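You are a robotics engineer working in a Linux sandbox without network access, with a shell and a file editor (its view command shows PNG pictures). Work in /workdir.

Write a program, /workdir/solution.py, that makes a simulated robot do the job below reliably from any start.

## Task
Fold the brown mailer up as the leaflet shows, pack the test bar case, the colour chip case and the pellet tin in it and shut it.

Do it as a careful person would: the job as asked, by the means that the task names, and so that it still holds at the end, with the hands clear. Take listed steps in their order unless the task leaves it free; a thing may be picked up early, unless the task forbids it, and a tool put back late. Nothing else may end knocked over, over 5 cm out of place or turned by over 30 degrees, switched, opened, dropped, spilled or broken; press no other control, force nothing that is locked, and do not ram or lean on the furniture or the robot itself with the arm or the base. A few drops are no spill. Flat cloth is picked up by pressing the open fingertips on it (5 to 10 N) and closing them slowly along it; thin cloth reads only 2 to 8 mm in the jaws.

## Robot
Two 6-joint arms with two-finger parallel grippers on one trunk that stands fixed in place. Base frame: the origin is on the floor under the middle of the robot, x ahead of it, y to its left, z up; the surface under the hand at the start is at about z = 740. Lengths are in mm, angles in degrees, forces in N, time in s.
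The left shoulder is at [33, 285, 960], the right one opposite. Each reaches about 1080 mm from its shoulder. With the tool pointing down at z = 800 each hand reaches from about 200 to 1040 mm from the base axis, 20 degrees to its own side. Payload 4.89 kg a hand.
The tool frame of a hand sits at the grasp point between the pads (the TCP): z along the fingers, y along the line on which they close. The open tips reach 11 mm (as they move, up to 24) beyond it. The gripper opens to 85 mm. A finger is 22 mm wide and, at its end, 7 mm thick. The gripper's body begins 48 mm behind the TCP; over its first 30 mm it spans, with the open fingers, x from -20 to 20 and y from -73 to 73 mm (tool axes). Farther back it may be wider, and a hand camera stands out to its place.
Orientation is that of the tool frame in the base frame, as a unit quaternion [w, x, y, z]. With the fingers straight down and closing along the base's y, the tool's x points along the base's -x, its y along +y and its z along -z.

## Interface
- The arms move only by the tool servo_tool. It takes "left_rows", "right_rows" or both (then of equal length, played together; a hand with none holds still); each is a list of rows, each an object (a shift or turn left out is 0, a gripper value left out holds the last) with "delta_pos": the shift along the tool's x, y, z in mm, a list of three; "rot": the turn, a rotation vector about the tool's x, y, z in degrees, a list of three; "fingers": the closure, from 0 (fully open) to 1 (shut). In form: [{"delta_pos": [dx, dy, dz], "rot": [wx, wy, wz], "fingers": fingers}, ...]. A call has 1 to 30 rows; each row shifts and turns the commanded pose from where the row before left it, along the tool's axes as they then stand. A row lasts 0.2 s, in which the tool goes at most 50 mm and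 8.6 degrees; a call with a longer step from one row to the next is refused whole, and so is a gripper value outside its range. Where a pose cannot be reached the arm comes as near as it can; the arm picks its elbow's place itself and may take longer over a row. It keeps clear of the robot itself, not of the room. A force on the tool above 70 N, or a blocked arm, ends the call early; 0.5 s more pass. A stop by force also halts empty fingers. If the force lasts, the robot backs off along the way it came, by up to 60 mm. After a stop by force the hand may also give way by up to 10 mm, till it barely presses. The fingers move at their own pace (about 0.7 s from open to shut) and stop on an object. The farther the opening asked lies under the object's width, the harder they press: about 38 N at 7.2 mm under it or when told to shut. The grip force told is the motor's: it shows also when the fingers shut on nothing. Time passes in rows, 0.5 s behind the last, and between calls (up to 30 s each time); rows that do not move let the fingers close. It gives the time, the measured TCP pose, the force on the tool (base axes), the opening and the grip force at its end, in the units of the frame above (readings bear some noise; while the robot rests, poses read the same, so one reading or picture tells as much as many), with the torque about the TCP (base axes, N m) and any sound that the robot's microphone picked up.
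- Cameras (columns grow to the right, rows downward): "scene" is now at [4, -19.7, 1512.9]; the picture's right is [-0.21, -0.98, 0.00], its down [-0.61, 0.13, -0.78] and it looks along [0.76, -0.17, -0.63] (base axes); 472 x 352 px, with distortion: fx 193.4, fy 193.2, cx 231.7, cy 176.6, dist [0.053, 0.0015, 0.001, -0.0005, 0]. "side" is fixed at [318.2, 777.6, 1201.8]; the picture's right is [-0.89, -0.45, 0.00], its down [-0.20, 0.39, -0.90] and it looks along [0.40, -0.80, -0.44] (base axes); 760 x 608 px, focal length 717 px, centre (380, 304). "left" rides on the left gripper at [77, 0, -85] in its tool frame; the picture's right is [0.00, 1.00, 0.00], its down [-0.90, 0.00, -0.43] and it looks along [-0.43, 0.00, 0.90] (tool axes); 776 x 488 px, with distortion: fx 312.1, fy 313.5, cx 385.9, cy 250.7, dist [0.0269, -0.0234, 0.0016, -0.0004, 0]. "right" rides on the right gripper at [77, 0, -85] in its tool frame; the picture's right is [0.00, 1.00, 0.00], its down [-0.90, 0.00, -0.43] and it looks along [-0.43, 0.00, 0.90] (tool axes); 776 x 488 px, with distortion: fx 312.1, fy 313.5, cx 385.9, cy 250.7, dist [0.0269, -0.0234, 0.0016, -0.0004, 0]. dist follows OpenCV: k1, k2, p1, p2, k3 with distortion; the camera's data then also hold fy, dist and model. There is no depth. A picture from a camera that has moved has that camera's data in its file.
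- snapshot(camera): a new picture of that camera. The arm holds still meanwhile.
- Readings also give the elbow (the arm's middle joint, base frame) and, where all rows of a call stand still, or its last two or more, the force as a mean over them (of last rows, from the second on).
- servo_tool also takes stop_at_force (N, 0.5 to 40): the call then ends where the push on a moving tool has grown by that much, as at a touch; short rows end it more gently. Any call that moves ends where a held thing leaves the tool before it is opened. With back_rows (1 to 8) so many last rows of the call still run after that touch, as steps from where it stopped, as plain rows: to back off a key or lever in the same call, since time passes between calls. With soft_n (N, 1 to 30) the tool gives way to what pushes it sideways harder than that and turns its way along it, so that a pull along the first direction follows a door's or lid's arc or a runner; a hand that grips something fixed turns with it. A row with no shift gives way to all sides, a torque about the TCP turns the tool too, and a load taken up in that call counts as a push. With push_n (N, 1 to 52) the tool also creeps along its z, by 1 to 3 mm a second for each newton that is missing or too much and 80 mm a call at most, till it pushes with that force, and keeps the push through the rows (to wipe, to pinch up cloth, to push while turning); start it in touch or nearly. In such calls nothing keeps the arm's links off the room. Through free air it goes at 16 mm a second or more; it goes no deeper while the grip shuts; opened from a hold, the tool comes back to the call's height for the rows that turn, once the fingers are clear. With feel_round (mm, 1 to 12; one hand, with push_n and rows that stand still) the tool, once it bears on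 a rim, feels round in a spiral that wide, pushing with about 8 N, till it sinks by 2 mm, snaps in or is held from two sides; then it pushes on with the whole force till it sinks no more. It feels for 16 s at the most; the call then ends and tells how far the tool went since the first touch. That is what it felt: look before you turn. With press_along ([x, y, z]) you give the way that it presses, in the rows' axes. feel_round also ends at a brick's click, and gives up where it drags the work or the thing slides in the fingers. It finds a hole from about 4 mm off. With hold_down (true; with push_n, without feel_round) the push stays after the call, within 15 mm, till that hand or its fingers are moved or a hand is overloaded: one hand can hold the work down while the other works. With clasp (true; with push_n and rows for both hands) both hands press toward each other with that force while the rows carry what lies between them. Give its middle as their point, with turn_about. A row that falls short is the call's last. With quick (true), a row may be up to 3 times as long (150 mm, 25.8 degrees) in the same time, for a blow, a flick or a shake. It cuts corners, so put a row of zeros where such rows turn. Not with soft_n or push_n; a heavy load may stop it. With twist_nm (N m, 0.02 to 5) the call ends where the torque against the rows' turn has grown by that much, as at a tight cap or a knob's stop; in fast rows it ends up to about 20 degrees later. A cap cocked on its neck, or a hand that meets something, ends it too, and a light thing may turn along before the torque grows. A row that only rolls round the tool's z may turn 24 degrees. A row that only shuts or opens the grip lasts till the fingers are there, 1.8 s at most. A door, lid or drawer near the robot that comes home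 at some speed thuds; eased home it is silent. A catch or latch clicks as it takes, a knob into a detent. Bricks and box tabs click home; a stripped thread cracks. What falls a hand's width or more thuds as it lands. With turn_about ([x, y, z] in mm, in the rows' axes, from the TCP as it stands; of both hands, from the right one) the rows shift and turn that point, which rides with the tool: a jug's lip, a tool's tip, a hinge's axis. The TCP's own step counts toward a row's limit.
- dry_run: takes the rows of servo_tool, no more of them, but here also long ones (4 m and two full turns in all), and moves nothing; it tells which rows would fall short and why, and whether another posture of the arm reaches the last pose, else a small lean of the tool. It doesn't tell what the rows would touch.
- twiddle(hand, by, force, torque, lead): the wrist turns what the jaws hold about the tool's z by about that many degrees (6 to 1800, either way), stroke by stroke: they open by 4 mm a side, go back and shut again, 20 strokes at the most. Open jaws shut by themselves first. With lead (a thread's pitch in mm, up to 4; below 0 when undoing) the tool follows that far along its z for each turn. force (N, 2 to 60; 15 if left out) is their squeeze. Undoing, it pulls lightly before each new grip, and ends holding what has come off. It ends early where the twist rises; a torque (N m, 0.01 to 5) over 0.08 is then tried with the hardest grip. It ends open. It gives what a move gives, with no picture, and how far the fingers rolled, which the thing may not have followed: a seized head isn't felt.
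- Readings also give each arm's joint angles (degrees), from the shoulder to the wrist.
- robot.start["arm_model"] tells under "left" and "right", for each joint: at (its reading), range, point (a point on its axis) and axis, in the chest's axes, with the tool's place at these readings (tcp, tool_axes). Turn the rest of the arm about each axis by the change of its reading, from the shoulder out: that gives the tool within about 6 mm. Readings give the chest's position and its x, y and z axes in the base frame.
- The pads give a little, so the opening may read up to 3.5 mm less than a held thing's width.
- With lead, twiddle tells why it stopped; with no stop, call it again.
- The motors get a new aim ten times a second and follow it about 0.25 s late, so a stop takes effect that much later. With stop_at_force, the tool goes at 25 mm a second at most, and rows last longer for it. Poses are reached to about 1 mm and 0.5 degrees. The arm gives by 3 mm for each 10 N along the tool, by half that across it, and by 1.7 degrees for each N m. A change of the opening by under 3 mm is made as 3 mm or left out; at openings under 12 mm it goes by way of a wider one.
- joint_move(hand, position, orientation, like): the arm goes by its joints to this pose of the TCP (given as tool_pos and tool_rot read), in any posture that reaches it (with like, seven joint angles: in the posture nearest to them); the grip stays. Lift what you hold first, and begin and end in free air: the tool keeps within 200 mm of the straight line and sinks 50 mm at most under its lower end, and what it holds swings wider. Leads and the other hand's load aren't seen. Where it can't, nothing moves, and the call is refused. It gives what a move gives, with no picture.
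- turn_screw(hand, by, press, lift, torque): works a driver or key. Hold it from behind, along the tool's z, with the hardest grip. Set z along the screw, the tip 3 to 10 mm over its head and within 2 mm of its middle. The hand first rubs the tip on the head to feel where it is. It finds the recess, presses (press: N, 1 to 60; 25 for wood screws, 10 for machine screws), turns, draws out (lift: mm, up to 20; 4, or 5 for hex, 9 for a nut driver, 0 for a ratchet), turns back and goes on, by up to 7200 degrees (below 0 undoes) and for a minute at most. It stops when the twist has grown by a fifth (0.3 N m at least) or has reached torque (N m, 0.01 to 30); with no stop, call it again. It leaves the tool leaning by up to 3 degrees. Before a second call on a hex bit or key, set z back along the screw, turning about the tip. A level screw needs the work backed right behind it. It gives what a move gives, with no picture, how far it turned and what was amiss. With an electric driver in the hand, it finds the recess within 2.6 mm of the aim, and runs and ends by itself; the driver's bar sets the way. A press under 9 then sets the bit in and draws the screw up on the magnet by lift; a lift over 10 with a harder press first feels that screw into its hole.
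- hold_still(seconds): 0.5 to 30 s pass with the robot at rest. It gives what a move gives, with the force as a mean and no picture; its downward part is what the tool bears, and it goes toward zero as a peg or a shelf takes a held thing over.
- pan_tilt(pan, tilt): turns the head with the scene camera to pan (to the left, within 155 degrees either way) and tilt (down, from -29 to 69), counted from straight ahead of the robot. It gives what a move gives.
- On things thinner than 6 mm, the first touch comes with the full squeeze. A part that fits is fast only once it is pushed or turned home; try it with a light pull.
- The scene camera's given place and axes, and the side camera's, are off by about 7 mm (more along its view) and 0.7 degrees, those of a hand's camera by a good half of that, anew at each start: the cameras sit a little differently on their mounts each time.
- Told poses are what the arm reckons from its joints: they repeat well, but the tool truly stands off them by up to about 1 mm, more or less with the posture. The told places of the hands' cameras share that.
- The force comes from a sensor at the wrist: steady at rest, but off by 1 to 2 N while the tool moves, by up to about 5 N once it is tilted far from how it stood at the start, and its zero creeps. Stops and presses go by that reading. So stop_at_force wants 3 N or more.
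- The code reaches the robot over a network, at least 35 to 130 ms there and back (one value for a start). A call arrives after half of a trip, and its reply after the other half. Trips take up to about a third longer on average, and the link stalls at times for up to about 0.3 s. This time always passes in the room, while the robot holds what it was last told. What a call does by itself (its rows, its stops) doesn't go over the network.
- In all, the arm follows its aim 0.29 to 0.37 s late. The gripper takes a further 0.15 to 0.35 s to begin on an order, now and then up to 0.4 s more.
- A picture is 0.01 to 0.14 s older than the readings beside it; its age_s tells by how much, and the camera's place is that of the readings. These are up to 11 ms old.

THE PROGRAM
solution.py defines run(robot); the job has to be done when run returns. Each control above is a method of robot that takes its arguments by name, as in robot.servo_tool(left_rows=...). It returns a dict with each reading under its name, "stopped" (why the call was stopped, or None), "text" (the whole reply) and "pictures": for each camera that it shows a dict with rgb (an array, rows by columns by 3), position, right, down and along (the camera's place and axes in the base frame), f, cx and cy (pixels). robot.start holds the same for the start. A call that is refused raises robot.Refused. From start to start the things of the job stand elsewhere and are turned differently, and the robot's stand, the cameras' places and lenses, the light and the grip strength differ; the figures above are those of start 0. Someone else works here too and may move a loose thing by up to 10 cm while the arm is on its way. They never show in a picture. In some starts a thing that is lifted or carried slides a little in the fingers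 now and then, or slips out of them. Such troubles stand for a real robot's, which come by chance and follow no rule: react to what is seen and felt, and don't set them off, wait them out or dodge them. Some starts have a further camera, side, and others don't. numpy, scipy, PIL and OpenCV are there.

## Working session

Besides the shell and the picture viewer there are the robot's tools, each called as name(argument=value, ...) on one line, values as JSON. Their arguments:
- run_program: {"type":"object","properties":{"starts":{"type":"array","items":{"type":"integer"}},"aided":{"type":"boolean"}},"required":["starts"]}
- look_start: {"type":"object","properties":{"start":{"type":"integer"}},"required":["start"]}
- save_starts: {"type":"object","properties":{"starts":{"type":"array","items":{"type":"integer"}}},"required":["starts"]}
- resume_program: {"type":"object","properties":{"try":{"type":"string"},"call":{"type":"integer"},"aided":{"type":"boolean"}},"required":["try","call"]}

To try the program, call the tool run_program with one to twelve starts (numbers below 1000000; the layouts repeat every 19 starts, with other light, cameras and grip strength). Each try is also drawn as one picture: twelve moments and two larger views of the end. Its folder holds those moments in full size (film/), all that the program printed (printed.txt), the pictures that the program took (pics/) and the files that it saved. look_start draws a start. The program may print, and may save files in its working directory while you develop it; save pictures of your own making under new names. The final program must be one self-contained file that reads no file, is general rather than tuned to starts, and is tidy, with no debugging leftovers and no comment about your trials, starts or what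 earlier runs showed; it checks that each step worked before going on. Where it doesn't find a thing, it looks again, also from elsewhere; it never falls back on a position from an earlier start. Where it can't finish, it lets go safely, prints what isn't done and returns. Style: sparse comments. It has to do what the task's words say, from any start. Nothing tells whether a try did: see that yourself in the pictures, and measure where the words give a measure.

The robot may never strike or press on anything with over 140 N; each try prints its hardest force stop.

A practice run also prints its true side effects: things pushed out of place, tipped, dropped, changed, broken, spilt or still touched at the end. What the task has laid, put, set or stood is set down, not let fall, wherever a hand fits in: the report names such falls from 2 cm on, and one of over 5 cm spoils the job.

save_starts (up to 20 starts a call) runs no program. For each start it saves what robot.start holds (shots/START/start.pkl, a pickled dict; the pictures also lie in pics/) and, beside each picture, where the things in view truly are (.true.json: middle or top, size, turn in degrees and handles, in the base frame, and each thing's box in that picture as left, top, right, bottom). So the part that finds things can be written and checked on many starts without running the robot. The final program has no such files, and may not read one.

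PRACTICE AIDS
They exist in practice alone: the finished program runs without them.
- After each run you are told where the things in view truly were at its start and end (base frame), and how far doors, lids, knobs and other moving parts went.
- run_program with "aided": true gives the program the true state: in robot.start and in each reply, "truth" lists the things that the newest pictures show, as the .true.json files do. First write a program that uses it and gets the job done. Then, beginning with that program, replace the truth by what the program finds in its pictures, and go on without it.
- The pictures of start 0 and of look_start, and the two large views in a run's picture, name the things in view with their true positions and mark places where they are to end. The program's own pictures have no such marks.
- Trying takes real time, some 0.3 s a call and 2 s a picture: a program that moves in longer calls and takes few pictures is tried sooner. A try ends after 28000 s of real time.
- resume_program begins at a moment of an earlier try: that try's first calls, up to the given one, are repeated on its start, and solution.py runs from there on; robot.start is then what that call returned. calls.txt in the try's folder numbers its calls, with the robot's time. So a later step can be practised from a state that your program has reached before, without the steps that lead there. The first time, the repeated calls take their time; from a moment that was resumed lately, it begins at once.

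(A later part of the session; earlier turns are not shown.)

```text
truly, at the end (base frame, mm): brown mailer middle [576.0, 12.0, 741.0], turned -92.0 degrees; test bar case middle [580.0, 65.0, 752.0], turned 179.0 degrees; brown mailer inside top [580.0, 12.0, 743.0], turned -92.0 degrees; colour chip case middle [577.0, -37.0, 751.0], turned 179.0 degrees; pellet tin middle [575.0, 14.0, 752.0], turned -38.0 degrees; brown mailer right wall top middle [573.0, -83.0, 804.0], turned to 92.3 degrees (shut 90.0, open 0.0); brown mailer left wall top middle [579.0, 107.0, 804.0], turned to 93.5 degrees (shut 90.0, open 0.0); brown mailer right lid wing middle [574.0, -75.0, 779.0], turned to 90.5 degrees (shut 90.0, open 0.0); brown mailer right back ear middle [604.0, -84.0, 771.0], turned to 89.5 degrees (shut 90.0, open 0.0); brown mailer left lid wing middle [579.0, 99.0, 779.0], turned to 90.5 degrees (shut 90.0, open 0.0); brown mailer left back ear middle [610.0, 106.0, 771.0], turned to 89.5 degrees (shut 90.0, open 0.0); brown mailer right outer wall middle [573.0, -87.0, 773.0], turned to 89.6 degrees (shut 90.0, open 0.0); brown mailer left outer wall middle [579.0, 110.0, 773.0], turned to 89.6 degrees (shut 90.0, open 0.0); brown mailer right inner wall middle [573.0, -80.0, 773.0], turned to 87.1 degrees (shut 90.0, open 0.0); brown mailer left inner wall middle [579.0, 103.0, 773.0], turned to 85.8 degrees (shut 90.0, open 0.0); brown mailer right front ear middle [541.0, -82.0, 772.0], turned to 89.5 degrees (shut 90.0, open 0.0)
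truly, parts that move: brown mailer right outer wall turns from 90 (shut) to 0 (open) degrees: -0 at the start, -0.1 to 90.4 on the way, 89.6 at the end; brown mailer right wall top turns from 90 (shut) to 0 (open) degrees: 0 at the start, -0.1 to 94.6 on the way, 92.3 at the end; brown mailer right inner wall turns from 90 (shut) to 0 (open) degrees: 0 at the start, 0 to 109.5 on the way, 87.1 at the end; brown mailer left inner wall turns from 90 (shut) to 0 (open) degrees: 0 at the start, 0 to 100.8 on the way, 85.8 at the end; brown mailer right front ear turns from 90 (shut) to 0 (open) degrees: -0 at the start, -68 to 148.9 on the way, 89.5 at the end; brown mailer right back ear turns from 90 (shut) to 0 (open) degrees: 0 at the start, -42.2 to 148.3 on the way, 89.5 at the end; brown mailer left wall top turns from 90 (shut) to 0 (open) degrees: 0 at the start, -1.5 to 98.1 on the way, 93.5 at the end; brown mailer left front ear turns from 90 (shut) to 0 (open) degrees: -0 at the start, -68 to 151.8 on the way, 89.5 at the end

start 65: the program ran to its end; ended at 1181 s after 466 calls; force stops 0; side effects: none; picture: runs/048_start65/film.png
truly, at the start (base frame, mm): brown mailer middle [689.0, -80.0, 741.0], turned -53.0 degrees; test bar case middle [776.0, 378.0, 749.0], turned 14.0 degrees; brown mailer inside top [692.0, -77.0, 743.0], turned -53.0 degrees; colour chip case middle [688.0, 234.0, 748.0], turned 148.0 degrees; pellet tin middle [729.0, -347.0, 749.0], turned -116.0 degrees; brown mailer front wall middle [619.0, -132.0, 741.0], turned to 0.0 degrees (shut 90.0, open 0.0); brown mailer left inner wall middle [569.0, 80.0, 741.0], turned to 0.0 degrees (shut 90.0, open 0.0); brown mailer left front ear middle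 [547.0, -36.0, 741.0], turned to -0.0 degrees (shut 90.0, open 0.0); brown mailer left wall top middle [590.0, 52.0, 741.0], turned to 0.0 degrees (shut 90.0, open 0.0); brown mailer right front ear middle [691.0, -227.0, 741.0], turned to -0.0 degrees (shut 90.0, open 0.0); brown mailer left back ear middle [686.0, 68.0, 741.0], turned to 0.0 degrees (shut 90.0, open 0.0); brown mailer left outer wall middle [611.0, 24.0, 741.0], turned to -0.0 degrees (shut 90.0, open 0.0); brown mailer left lid wing middle [762.0, 114.0, 741.0], turned to 0.0 degrees (shut 90.0, open 0.0); brown mailer right outer wall middle [767.0, -183.0, 741.0], turned to -0.0 degrees (shut 90.0, open 0.0); brown mailer right wall top middle [788.0, -211.0, 741.0], turned to 0.0 degrees (shut 90.0, open 0.0); brown mailer back wall middle [759.0, -27.0, 741.0], turned to -0.0 degrees (shut 90.0, open 0.0)
truly, at the end (base frame, mm): brown mailer middle [641.0, -1.0, 741.0], turned -89.0 degrees; test bar case middle [644.0, 51.0, 752.0], turned 2.0 degrees; brown mailer inside top [645.0, -1.0, 743.0], turned -89.0 degrees; colour chip case middle [644.0, -50.0, 751.0], turned 179.0 degrees; pellet tin middle [641.0, 1.0, 752.0], turned -160.0 degrees; brown mailer right wall top middle [642.0, -96.0, 805.0], turned to 88.9 degrees (shut 90.0, open 0.0); brown mailer left wall top middle [641.0, 94.0, 804.0], turned to 92.2 degrees (shut 90.0, open 0.0); brown mailer right lid wing middle [643.0, -88.0, 779.0], turned to 89.1 degrees (shut 90.0, open 0.0); brown mailer left lid wing middle [642.0, 86.0, 779.0], turned to 89.0 degrees (shut 90.0, open 0.0); brown mailer right back ear middle [673.0, -96.0, 771.0], turned to 89.5 degrees (shut 90.0, open 0.0); brown mailer left back ear middle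 [671.0, 94.0, 771.0], turned to 89.5 degrees (shut 90.0, open 0.0); brown mailer right outer wall middle [642.0, -99.0, 773.0], turned to 89.6 degrees (shut 90.0, open 0.0); brown mailer left outer wall middle [641.0, 98.0, 773.0], turned to 89.6 degrees (shut 90.0, open 0.0); brown mailer right inner wall middle [642.0, -92.0, 774.0], turned to 90.5 degrees (shut 90.0, open 0.0); brown mailer left inner wall middle [641.0, 90.0, 773.0], turned to 87.1 degrees (shut 90.0, open 0.0); brown mailer right front ear middle [610.0, -96.0, 772.0], turned to 89.5 degrees (shut 90.0, open 0.0)
truly, parts that move: brown mailer front wall turns from 90 (shut) to 0 (open) degrees: 0 at the start, 0 to 155 on the way, 89.2 at the end; brown mailer left inner wall turns from 90 (shut) to 0 (open) degrees: 0 at the start, 0 to 110.8 on the way, 87.1 at the end; brown mailer left front ear turns from 90 (shut) to 0 (open) degrees: -0 at the start, -58.7 to 151.6 on the way, 89.5 at the end; brown mailer left wall top turns from 90 (shut) to 0 (open) degrees: 0 at the start, -1.5 to 98.7 on the way, 92.2 at the end; brown mailer right front ear turns from 90 (shut) to 0 (open) degrees: -0 at the start, -58.7 to 150.6 on the way, 89.5 at the end; brown mailer left back ear turns from 90 (shut) to 0 (open) degrees: 0 at the start, -46.9 to 150.8 on the way, 89.5 at the end; brown mailer left outer wall turns from 90 (shut) to 0 (open) degrees: -0 at the start, -0 to 90.4 on the way, 89.6 at the end; brown mailer left lid wing turns from 90 (shut) to 0 (open) degrees: 0 at the start, 0 to 150.9 on the way, 89 at the end

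start 66: the program ran to its end; ended at 1027 s after 413 calls; force stops 0; side effects: none; picture: runs/048_start66/film.png
truly, at the start (base frame, mm): brown mailer middle [630.0, -66.0, 741.0], turned -125.0 degrees; test bar case middle [583.0, 387.0, 749.0], turned 15.0 degrees; brown mailer inside top [634.0, -68.0, 743.0], turned -125.0 degrees; colour chip case middle [690.0, 243.0, 748.0], turned -114.0 degrees; pellet tin middle [568.0, -335.0, 749.0], turned -108.0 degrees; brown mailer right inner wall middle [517.0, -230.0, 741.0], turned to 0.0 degrees (shut 90.0, open 0.0); brown mailer right wall top middle [537.0, -202.0, 741.0], turned to 0.0 degrees (shut 90.0, open 0.0); brown mailer right outer wall middle [557.0, -173.0, 741.0], turned to -0.0 degrees (shut 90.0, open 0.0); brown mailer right back ear middle [634.0, -214.0, 741.0], turned to 0.0 degrees (shut 90.0, open 0.0); brown mailer left front ear middle [627.0, 82.0, 741.0], turned to -0.0 degrees (shut 90.0, open 0.0); brown mailer right front ear middle [491.0, -116.0, 741.0], turned to -0.0 degrees (shut 90.0, open 0.0); brown mailer right lid wing middle [712.0, -256.0, 741.0], turned to 0.0 degrees (shut 90.0, open 0.0); brown mailer left inner wall middle [743.0, 98.0, 741.0], turned to 0.0 degrees (shut 90.0, open 0.0); brown mailer left wall top middle [724.0, 70.0, 741.0], turned to 0.0 degrees (shut 90.0, open 0.0); brown mailer left outer wall middle [704.0, 41.0, 741.0], turned to -0.0 degrees (shut 90.0, open 0.0); brown mailer back wall middle [703.0, -116.0, 741.0], turned to -0.0 degrees (shut 90.0, open 0.0)
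truly, at the end (base frame, mm): brown mailer middle [575.0, 2.0, 741.0], turned -92.0 degrees; test bar case middle [581.0, 55.0, 752.0], turned -1.0 degrees; brown mailer inside top [579.0, 2.0, 743.0], turned -92.0 degrees; colour chip case middle [575.0, -47.0, 751.0], turned 177.0 degrees; pellet tin middle [573.0, 4.0, 752.0], turned -152.0 degrees; brown mailer right wall top middle [571.0, -93.0, 804.0], turned to 91.2 degrees (shut 90.0, open 0.0); brown mailer left wall top middle [579.0, 97.0, 804.0], turned to 93.3 degrees (shut 90.0, open 0.0); brown mailer right lid wing middle [572.0, -85.0, 779.0], turned to 89.0 degrees (shut 90.0, open 0.0); brown mailer right back ear middle [602.0, -94.0, 771.0], turned to 89.5 degrees (shut 90.0, open 0.0); brown mailer left lid wing middle [579.0, 90.0, 779.0], turned to 89.1 degrees (shut 90.0, open 0.0); brown mailer right outer wall middle [571.0, -96.0, 773.0], turned to 89.6 degrees (shut 90.0, open 0.0); brown mailer left back ear middle [610.0, 96.0, 771.0], turned to 89.5 degrees (shut 90.0, open 0.0); brown mailer left outer wall middle [579.0, 101.0, 773.0], turned to 89.6 degrees (shut 90.0, open 0.0); brown mailer right inner wall middle [571.0, -89.0, 773.0], turned to 88.2 degrees (shut 90.0, open 0.0); brown mailer left inner wall middle [579.0, 94.0, 773.0], turned to 86.1 degrees (shut 90.0, open 0.0); brown mailer right front ear middle [539.0, -91.0, 772.0], turned to 89.5 degrees (shut 90.0, open 0.0)
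truly, parts that move: brown mailer right inner wall turns from 90 (shut) to 0 (open) degrees: 0 at the start, 0 to 109.9 on the way, 88.2 at the end; brown mailer right wall top turns from 90 (shut) to 0 (open) degrees: 0 at the start, -0.2 to 93.3 on the way, 91.2 at the end; brown mailer right outer wall turns from 90 (shut) to 0 (open) degrees: -0 at the start, -0 to 90.4 on the way, 89.6 at the end; brown mailer right back ear turns from 90 (shut) to 0 (open) degrees: 0 at the start, -45 to 147 on the way, 89.5 at the end; brown mailer left front ear turns from 90 (shut) to 0 (open) degrees: -0 at the start, -61.8 to 154.3 on the way, 89.6 at the end; brown mailer right front ear turns from 90 (shut) to 0 (open) degrees: -0 at the start, -61.8 to 151.6 on the way, 89.5 at the end; brown mailer right lid wing turns from 90 (shut) to 0 (open) degrees: 0 at the start, -10.7 to 151.6 on the way, 89 at the end; brown mailer left inner wall turns from 90 (shut) to 0 (open) degrees: 0 at the start, 0 to 100.5 on the way, 86.1 at the end

start 68: the program ran to its end; ended at 1047 s after 419 calls; force stops 0; side effects: none; picture: runs/048_start68/film.png
truly, at the start (base frame, mm): brown mailer middle [700.0, -6.0, 741.0], turned -33.0 degrees; test bar case middle [592.0, 323.0, 749.0], turned -139.0 degrees; brown mailer inside top [702.0, -3.0, 743.0], turned -33.0 degrees; colour chip case middle [777.0, 376.0, 748.0], turned 120.0 degrees; pellet tin middle [608.0, -422.0, 749.0], turned -77.0 degrees; brown mailer front wall middle [651.0, -80.0, 741.0], turned to 0.0 degrees (shut 90.0, open 0.0); brown mailer left front ear middle [552.0, -13.0, 741.0], turned to -0.0 degrees (shut 90.0, open 0.0); brown mailer right front ear middle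 [752.0, -145.0, 741.0], turned to -0.0 degrees (shut 90.0, open 0.0); brown mailer left lid wing middle [704.0, 200.0, 741.0], turned to 0.0 degrees (shut 90.0, open 0.0); brown mailer left back ear middle [647.0, 132.0, 741.0], turned to 0.0 degrees (shut 90.0, open 0.0); brown mailer left outer wall middle [591.0, 65.0, 741.0], turned to -0.0 degrees (shut 90.0, open 0.0); brown mailer right outer wall middle [808.0, -78.0, 741.0], turned to -0.0 degrees (shut 90.0, open 0.0); brown mailer left wall top middle [562.0, 84.0, 741.0], turned to 0.0 degrees (shut 90.0, open 0.0); brown mailer left inner wall middle [533.0, 103.0, 741.0], turned to 0.0 degrees (shut 90.0, open 0.0); brown mailer right wall top middle [837.0, -97.0, 741.0], turned to 0.0 degrees (shut 90.0, open 0.0); brown mailer back wall middle [748.0, 67.0, 741.0], turned to -0.0 degrees (shut 90.0, open 0.0)
truly, at the end (base frame, mm): brown mailer middle [572.0, -4.0, 741.0], turned -88.0 degrees; test bar case middle [573.0, 49.0, 752.0], turned -177.0 degrees; brown mailer inside top [576.0, -4.0, 743.0], turned -88.0 degrees; colour chip case middle [576.0, -54.0, 751.0], turned -178.0 degrees; pellet tin middle [572.0, -1.0, 752.0], turned -122.0 degrees; brown mailer right wall top middle [575.0, -99.0, 804.0], turned to 91.8 degrees (shut 90.0, open 0.0); brown mailer left wall top middle [569.0, 91.0, 804.0], turned to 92.8 degrees (shut 90.0, open 0.0); brown mailer right lid wing middle [576.0, -91.0, 779.0], turned to 89.0 degrees (shut 90.0, open 0.0); brown mailer right back ear middle [606.0, -98.0, 771.0], turned to 89.5 degrees (shut 90.0, open 0.0); brown mailer left lid wing middle [571.0, 83.0, 779.0], turned to 89.0 degrees (shut 90.0, open 0.0); brown mailer right outer wall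 middle [575.0, -103.0, 773.0], turned to 89.6 degrees (shut 90.0, open 0.0); brown mailer left back ear middle [600.0, 92.0, 771.0], turned to 89.5 degrees (shut 90.0, open 0.0); brown mailer left outer wall middle [569.0, 94.0, 773.0], turned to 89.6 degrees (shut 90.0, open 0.0); brown mailer right inner wall middle [575.0, -95.0, 773.0], turned to 87.6 degrees (shut 90.0, open 0.0); brown mailer left inner wall middle [570.0, 87.0, 773.0], turned to 86.5 degrees (shut 90.0, open 0.0); brown mailer right front ear middle [544.0, -100.0, 772.0], turned to 89.5 degrees (shut 90.0, open 0.0)
truly, parts that move: brown mailer front wall turns from 90 (shut) to 0 (open) degrees: 0 at the start, 0 to 155.3 on the way, 89.2 at the end; brown mailer left front ear turns from 90 (shut) to 0 (open) degrees: -0 at the start, -59.8 to 149.2 on the way, 89.5 at the end; brown mailer right front ear turns from 90 (shut) to 0 (open) degrees: -0 at the start, -59.8 to 150 on the way, 89.5 at the end; brown mailer left lid wing turns from 90 (shut) to 0 (open) degrees: 0 at the start, 0 to 150.5 on the way, 89 at the end; brown mailer left back ear turns from 90 (shut) to 0 (open) degrees: 0 at the start, -47.9 to 149.6 on the way, 89.5 at the end; brown mailer left outer wall turns from 90 (shut) to 0 (open) degrees: -0 at the start, -0 to 90.4 on the way, 89.6 at the end; brown mailer right outer wall turns from 90 (shut) to 0 (open) degrees: -0 at the start, -0 to 90.4 on the way, 89.6 at the end; brown mailer left wall top turns from 90 (shut) to 0 (open) degrees: 0 at the start, -1.5 to 98.6 on the way, 92.8 at the end

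start 69: the program ran to its end; ended at 946 s after 416 calls; force stops 0; side effects: none; picture: runs/048_start69/film.png
truly, at the start (base frame, mm): brown mailer middle [705.0, -36.0, 741.0], turned -104.0 degrees; test bar case middle [814.0, 381.0, 749.0], turned 67.0 degrees; brown mailer inside top [709.0, -37.0, 743.0], turned -104.0 degrees; colour chip case middle [954.0, 141.0, 748.0], turned -139.0 degrees; pellet tin middle [790.0, -315.0, 749.0], turned 8.0 degrees; brown mailer right inner wall middle [658.0, -230.0, 741.0], turned to 0.0 degrees (shut 90.0, open 0.0); brown mailer right wall top middle [666.0, -196.0, 741.0], turned to 0.0 degrees (shut 90.0, open 0.0); brown mailer right outer wall middle [674.0, -163.0, 741.0], turned to -0.0 degrees (shut 90.0, open 0.0); brown mailer right back ear middle [761.0, -173.0, 741.0], turned to 0.0 degrees (shut 90.0, open 0.0); brown mailer left inner wall middle [752.0, 157.0, 741.0], turned to 0.0 degrees (shut 90.0, open 0.0); brown mailer left front ear middle [649.0, 101.0, 741.0], turned to -0.0 degrees (shut 90.0, open 0.0); brown mailer left wall top middle [744.0, 124.0, 741.0], turned to 0.0 degrees (shut 90.0, open 0.0); brown mailer right front ear middle [592.0, -132.0, 741.0], turned to -0.0 degrees (shut 90.0, open 0.0); brown mailer left outer wall middle [736.0, 90.0, 741.0], turned to -0.0 degrees (shut 90.0, open 0.0); brown mailer right lid wing middle [849.0, -185.0, 741.0], turned to 0.0 degrees (shut 90.0, open 0.0); brown mailer back wall middle [791.0, -57.0, 741.0], turned to -0.0 degrees (shut 90.0, open 0.0)
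truly, at the end (base frame, mm): brown mailer middle [750.0, 133.0, 741.0], turned -99.0 degrees; test bar case middle [760.0, 195.0, 752.0], turned -6.0 degrees; brown mailer inside top [754.0, 133.0, 743.0], turned -99.0 degrees; colour chip case middle [740.0, 381.0, 748.0], turned -168.0 degrees; pellet tin middle [795.0, -361.0, 749.0], turned 8.0 degrees; brown mailer right lid wing middle [791.0, 15.0, 860.0], turned to 0.0 degrees (shut 90.0, open 0.0); brown mailer right wall top middle [735.0, 39.0, 804.0], turned to 92.3 degrees (shut 90.0, open 0.0); brown mailer left lid wing middle [825.0, 233.0, 860.0], turned to -1.3 degrees (shut 90.0, open 0.0); brown mailer left wall top middle [764.0, 227.0, 804.0], turned to 92.8 degrees (shut 90.0, open 0.0); brown mailer left front ear middle [733.0, 232.0, 772.0], turned to 89.5 degrees (shut 90.0, open 0.0); brown mailer right front ear middle [705.0, 44.0, 772.0], turned to 89.5 degrees (shut 90.0, open 0.0); brown mailer right outer wall middle [735.0, 36.0, 773.0], turned to 89.6 degrees (shut 90.0, open 0.0); brown mailer left outer wall middle [765.0, 231.0, 773.0], turned to 89.6 degrees (shut 90.0, open 0.0); brown mailer right inner wall middle [736.0, 43.0, 773.0], turned to 87.0 degrees (shut 90.0, open 0.0); brown mailer left inner wall middle [764.0, 224.0, 773.0], turned to 86.6 degrees (shut 90.0, open 0.0); brown mailer right back ear middle [767.0, 34.0, 772.0], turned to 89.5 degrees (shut 90.0, open 0.0)
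truly, parts that move: brown mailer right inner wall turns from 90 (shut) to 0 (open) degrees: 0 at the start, 0 to 109.4 on the way, 87 at the end; brown mailer right wall top turns from 90 (shut) to 0 (open) degrees: 0 at the start, -0.2 to 94 on the way, 92.3 at the end; brown mailer right outer wall turns from 90 (shut) to 0 (open) degrees: -0 at the start, -0 to 90.3 on the way, 89.6 at the end; brown mailer right back ear turns from 90 (shut) to 0 (open) degrees: 0 at the start, -47.6 to 149 on the way, 89.5 at the end; brown mailer left inner wall turns from 90 (shut) to 0 (open) degrees: 0 at the start, 0 to 108 on the way, 86.6 at the end; brown mailer left front ear turns from 90 (shut) to 0 (open) degrees: -0 at the start, -63.1 to 150.3 on the way, 89.5 at the end; brown mailer left wall top turns from 90 (shut) to 0 (open) degrees: 0 at the start, -1.4 to 98.1 on the way, 92.8 at the end; brown mailer right front ear turns from 90 (shut) to 0 (open) degrees: -0 at the start, -63.1 to 150.8 on the way, 89.5 at the end

start 70: the program ran to its end; ended at 1137 s after 448 calls; force stops 0; side effects: none; picture: runs/048_start70/film.png
truly, at the start (base frame, mm): brown mailer middle [659.0, -92.0, 741.0], turned -73.0 degrees; test bar case middle [763.0, 204.0, 749.0], turned -150.0 degrees; brown mailer inside top [663.0, -91.0, 743.0], turned -73.0 degrees; colour chip case middle [602.0, 282.0, 748.0], turned -134.0 degrees; pellet tin middle [715.0, -385.0, 749.0], turned -168.0 degrees; brown mailer right front ear middle [611.0, -232.0, 741.0], turned to -0.0 degrees (shut 90.0, open 0.0); brown mailer right inner wall middle [717.0, -283.0, 741.0], turned to 0.0 degrees (shut 90.0, open 0.0); brown mailer left inner wall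 middle [600.0, 98.0, 741.0], turned to 0.0 degrees (shut 90.0, open 0.0); brown mailer right wall top middle [707.0, -250.0, 741.0], turned to 0.0 degrees (shut 90.0, open 0.0); brown mailer right outer wall middle [697.0, -216.0, 741.0], turned to -0.0 degrees (shut 90.0, open 0.0); brown mailer left wall top middle [610.0, 65.0, 741.0], turned to 0.0 degrees (shut 90.0, open 0.0); brown mailer left outer wall middle [620.0, 32.0, 741.0], turned to -0.0 degrees (shut 90.0, open 0.0); brown mailer left back ear middle [706.0, 48.0, 741.0], turned to 0.0 degrees (shut 90.0, open 0.0); brown mailer left front ear middle [541.0, -3.0, 741.0], turned to -0.0 degrees (shut 90.0, open 0.0); brown mailer right back ear middle [777.0, -181.0, 741.0], turned to 0.0 degrees (shut 90.0, open 0.0); brown mailer front wall middle [575.0, -118.0, 741.0], turned to 0.0 degrees (shut 90.0, open 0.0)
truly, at the end (base frame, mm): brown mailer middle [631.0, -8.0, 741.0], turned -88.0 degrees; test bar case middle [633.0, 44.0, 752.0], turned -177.0 degrees; brown mailer inside top [635.0, -8.0, 743.0], turned -88.0 degrees; colour chip case middle [635.0, -58.0, 751.0], turned -180.0 degrees; pellet tin middle [630.0, -7.0, 752.0], turned 149.0 degrees; brown mailer right wall top middle [634.0, -103.0, 804.0], turned to 92.1 degrees (shut 90.0, open 0.0); brown mailer left wall top middle [628.0, 87.0, 804.0], turned to 92.6 degrees (shut 90.0, open 0.0); brown mailer right lid wing middle [635.0, -95.0, 779.0], turned to 89.0 degrees (shut 90.0, open 0.0); brown mailer left lid wing middle [629.0, 78.0, 779.0], turned to 91.1 degrees (shut 90.0, open 0.0); brown mailer right back ear middle [665.0, -102.0, 771.0], turned to 89.5 degrees (shut 90.0, open 0.0); brown mailer left back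 ear middle [659.0, 88.0, 771.0], turned to 89.5 degrees (shut 90.0, open 0.0); brown mailer right outer wall middle [634.0, -107.0, 773.0], turned to 89.6 degrees (shut 90.0, open 0.0); brown mailer left outer wall middle [628.0, 90.0, 773.0], turned to 89.6 degrees (shut 90.0, open 0.0); brown mailer right inner wall middle [634.0, -100.0, 773.0], turned to 87.2 degrees (shut 90.0, open 0.0); brown mailer left inner wall middle [628.0, 83.0, 773.0], turned to 86.7 degrees (shut 90.0, open 0.0); brown mailer right front ear middle [602.0, -104.0, 772.0], turned to 89.5 degrees (shut 90.0, open 0.0)
truly, parts that move: brown mailer right front ear turns from 90 (shut) to 0 (open) degrees: -0 at the start, -59.3 to 152.5 on the way, 89.5 at the end; brown mailer right inner wall turns from 90 (shut) to 0 (open) degrees: 0 at the start, 0 to 110.3 on the way, 87.2 at the end; brown mailer left inner wall turns from 90 (shut) to 0 (open) degrees: 0 at the start, 0 to 101.1 on the way, 86.7 at the end; brown mailer right wall top turns from 90 (shut) to 0 (open) degrees: 0 at the start, -0.2 to 97.9 on the way, 92.1 at the end; brown mailer right outer wall turns from 90 (shut) to 0 (open) degrees: -0 at the start, -0 to 90.4 on the way, 89.6 at the end; brown mailer left wall top turns from 90 (shut) to 0 (open) degrees: 0 at the start, -1.4 to 98.2 on the way, 92.6 at the end; brown mailer left outer wall turns from 90 (shut) to 0 (open) degrees: -0 at the start, -0 to 90.4 on the way, 89.6 at the end; brown mailer left back ear turns from 90 (shut) to 0 (open) degrees: 0 at the start, -49.3 to 151.9 on the way, 89.5 at the end

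start 74: the program ran to its end; ended at 1107 s after 451 calls; force stops 0; side effects: none; picture: runs/048_start74/film.png
truly, at the start (base frame, mm): brown mailer middle [692.0, 96.0, 741.0], turned -87.0 degrees; test bar case middle [657.0, 530.0, 749.0], turned -84.0 degrees; brown mailer inside top [696.0, 96.0, 743.0], turned -87.0 degrees; colour chip case middle [756.0, 425.0, 748.0], turned -138.0 degrees; pellet tin middle [627.0, -189.0, 749.0], turned 15.0 degrees; brown mailer right inner wall middle [704.0, -103.0, 741.0], turned to 0.0 degrees (shut 90.0, open 0.0); brown mailer right wall top middle [702.0, -68.0, 741.0], turned to 0.0 degrees (shut 90.0, open 0.0); brown mailer right front ear middle [613.0, -29.0, 741.0], turned to -0.0 degrees (shut 90.0, open 0.0); brown mailer right outer wall middle [700.0, -34.0, 741.0], turned to -0.0 degrees (shut 90.0, open 0.0); brown mailer right back ear middle [786.0, -19.0, 741.0], turned to 0.0 degrees (shut 90.0, open 0.0); brown mailer front wall middle [604.0, 91.0, 741.0], turned to 0.0 degrees (shut 90.0, open 0.0); brown mailer left inner wall middle [680.0, 295.0, 741.0], turned to 0.0 degrees (shut 90.0, open 0.0); brown mailer right lid wing middle [873.0, -4.0, 741.0], turned to 0.0 degrees (shut 90.0, open 0.0); brown mailer left wall top middle [682.0, 261.0, 741.0], turned to 0.0 degrees (shut 90.0, open 0.0); brown mailer back wall middle [780.0, 101.0, 741.0], turned to -0.0 degrees (shut 90.0, open 0.0); brown mailer left outer wall middle [684.0, 226.0, 741.0], turned to -0.0 degrees (shut 90.0, open 0.0)
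truly, at the end (base frame, mm): brown mailer middle [621.0, 0.0, 741.0], turned -90.0 degrees; test bar case middle [624.0, 54.0, 752.0], turned 1.0 degrees; brown mailer inside top [625.0, 0.0, 743.0], turned -90.0 degrees; colour chip case middle [623.0, -50.0, 751.0], turned 179.0 degrees; pellet tin middle [621.0, 2.0, 752.0], turned -30.0 degrees; brown mailer right wall top middle [621.0, -95.0, 804.0], turned to 92.0 degrees (shut 90.0, open 0.0); brown mailer left wall top middle [620.0, 96.0, 804.0], turned to 92.9 degrees (shut 90.0, open 0.0); brown mailer right lid wing middle [622.0, -87.0, 779.0], turned to 89.0 degrees (shut 90.0, open 0.0); brown mailer right back ear middle [652.0, -95.0, 771.0], turned to 89.5 degrees (shut 90.0, open 0.0); brown mailer left lid wing middle [621.0, 88.0, 779.0], turned to 89.0 degrees (shut 90.0, open 0.0); brown mailer right outer wall middle [621.0, -98.0, 773.0], turned to 89.6 degrees (shut 90.0, open 0.0); brown mailer left back ear middle [651.0, 96.0, 771.0], turned to 89.5 degrees (shut 90.0, open 0.0); brown mailer left outer wall middle [620.0, 99.0, 773.0], turned to 89.6 degrees (shut 90.0, open 0.0); brown mailer right inner wall middle [621.0, -91.0, 773.0], turned to 87.4 degrees (shut 90.0, open 0.0); brown mailer left inner wall middle [620.0, 92.0, 773.0], turned to 86.4 degrees (shut 90.0, open 0.0); brown mailer right front ear middle [589.0, -95.0, 772.0], turned to 89.5 degrees (shut 90.0, open 0.0)
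truly, parts that move: brown mailer right inner wall turns from 90 (shut) to 0 (open) degrees: 0 at the start, 0 to 110 on the way, 87.4 at the end; brown mailer right wall top turns from 90 (shut) to 0 (open) degrees: 0 at the start, -0.2 to 97.7 on the way, 92 at the end; brown mailer right front ear turns from 90 (shut) to 0 (open) degrees: -0 at the start, -63.7 to 149.9 on the way, 89.5 at the end; brown mailer right outer wall turns from 90 (shut) to 0 (open) degrees: -0 at the start, -0 to 90.4 on the way, 89.6 at the end; brown mailer right back ear turns from 90 (shut) to 0 (open) degrees: 0 at the start, -46.2 to 148.7 on the way, 89.5 at the end; brown mailer front wall turns from 90 (shut) to 0 (open) degrees: 0 at the start, 0 to 156.5 on the way, 89.2 at the end; brown mailer left inner wall turns from 90 (shut) to 0 (open) degrees: 0 at the start, 0 to 110.8 on the way, 86.4 at the end; brown mailer right lid wing turns from 90 (shut) to 0 (open) degrees: 0 at the start, -9.6 to 150 on the way, 89 at the end
```

```bash
cd /workdir; cat runs/048_start69/log.txt | grep -v "^   c \|^  look\|^  z\|^  cal\|^  spots" | cut -c1-200 | tail -120; ls runs/048_start69
```

```text
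STEP find the mailer call 0 t=0
STEP make room beside the test bar case call 19 t=39
  see 22 test (array([-428.3,  115.5]), np.True_) (array([1.5, 0.9]), -0.2, 749.0, 0)
STEP make room beside the pellet tin call 22 t=44
  see 24 pell (array([268.7,  91.1]), np.True_) (array([ 1.1, -0.1]), False, 749.0, 0)
  see 26 pell (array([268.1,  91.7]), np.True_) (array([1.7, 0.5]), False, 749.0, 0)
  see 36 pell (array([314.6,  95. ]), np.True_) (array([0., 0.]), False, 749.0, 0)
STEP make room beside the colour chip case call 36 t=66
  see 38 colo (array([-188.2,  256.2]), np.True_) (array([2.2, 0.8]), 0.6, 748.0, 0)
  see 40 colo (array([-189.,  255.]), np.True_) (array([1. , 1.6]), 0.6, 748.0, 0)
  see 50 colo (array([-544.6,  196. ]), np.True_) (array([2. , 0.2]), -0.0, 748.0, 0)
STEP lay the mailer straight call 50 t=93
STEP raise the front wall call 71 t=126
STEP draw the mailer nearer call 93 t=191
STEP lift the lid off the table call 125 t=243
STEP raise the back wall call 150 t=311
STEP lean the lid back from the floor call 169 t=376
STEP fold the right ears in call 169 t=376
STEP fold the left ears in call 186 t=434
STEP raise the left wall call 203 t=493
STEP raise the right wall call 218 t=529
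STEP lock the right inner wall call 240 t=585
  !! STOP 245 stopped in row 12 (right hand): the held thing left the tool; the commanded pose is now the measured one
  SOUND 252 click, click
STEP lean the lid back from the right wall call 256 t=622
STEP lock the left inner wall call 256 t=622
  SOUND 275 click, click
STEP lean the lid back from the left wall call 279 t=680
STEP pack the test bar case call 279 t=680
  see 287 test (array([-385. ,  179.2]), np.True_) (array([1.5, 0.7]), -0.2, 749.0, 0)
  see 289 test (array([-385.5,  179.1]), np.True_) (array([1.3, 1.2]), -0.2, 749.0, 0)
  see 305 test (array([-63.7,   3.4]), np.True_) (array([0.8, 1.5]), 0.0, 752.0, 0)
STEP pack the colour chip case call 305 t=735
  see 311 colo (array([-502.8,  257. ]), np.True_) (array([2. , 0.2]), -0.0, 748.0, 0)
  see 313 colo (array([-503.2,  256.4]), np.True_) (array([1.4, 0.6]), -0.0, 748.0, 0)
pack the colour chip case: the colour chip case met something on its way down
  see 334 colo (array([-367.2,  195.2]), np.True_) (array([2.2, 0.2]), 0.3, 748.0, 0)
  see 336 colo (array([-368.1,  194.6]), np.True_) (array([1.6, 1. ]), 0.5, 748.0, 0)
  !! STOP 340 stopped in row 16 (left hand): the held thing left the tool; the commanded pose is now the measured one
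pack the colour chip case: stopped in row 16 (left hand): the held thing left the tool; the commanded pose is now the measured one
  see 351 colo (array([-252.3,   57.7]), np.True_) (array([15.7,  1.6]), 0.3, 748.0, 0)
  see 353 colo (array([-251.6,   43.2]), np.True_) (array([1.2, 0.8]), 0.3, 748.0, 0)
  see 355 colo (array([-251.8,   44.2]), np.True_) (array([2.2, 1.1]), 0.3, 748.0, 0)
pack the colour chip case: the colour chip case met something on its way down
  see 376 colo (array([-252.3,   42.7]), np.True_) (array([1.7, 0.4]), -0.7, 748.0, 0)
  see 378 colo (array([-252.6,   43.4]), np.True_) (array([2.4, 0.7]), -0.1, 748.0, 0)
pack the colour chip case: the colour chip case met something on its way down
  see 399 colo (array([-253.7,   42. ]), np.True_) (array([1. , 0.8]), -0.2, 748.0, 0)
  see 401 colo (array([-253.8,   42.6]), np.True_) (array([1.6, 0.9]), 0.1, 748.0, 0)
pack the colour chip case: the colour chip case met something on its way down
Not done: could not pack the colour chip case; the steps after it are left undone too.
END t=946 real=1371
calls.txt
film
film.png
log.txt
looks.pkl
pics
printed.txt
saved.pkl
solution.py
```

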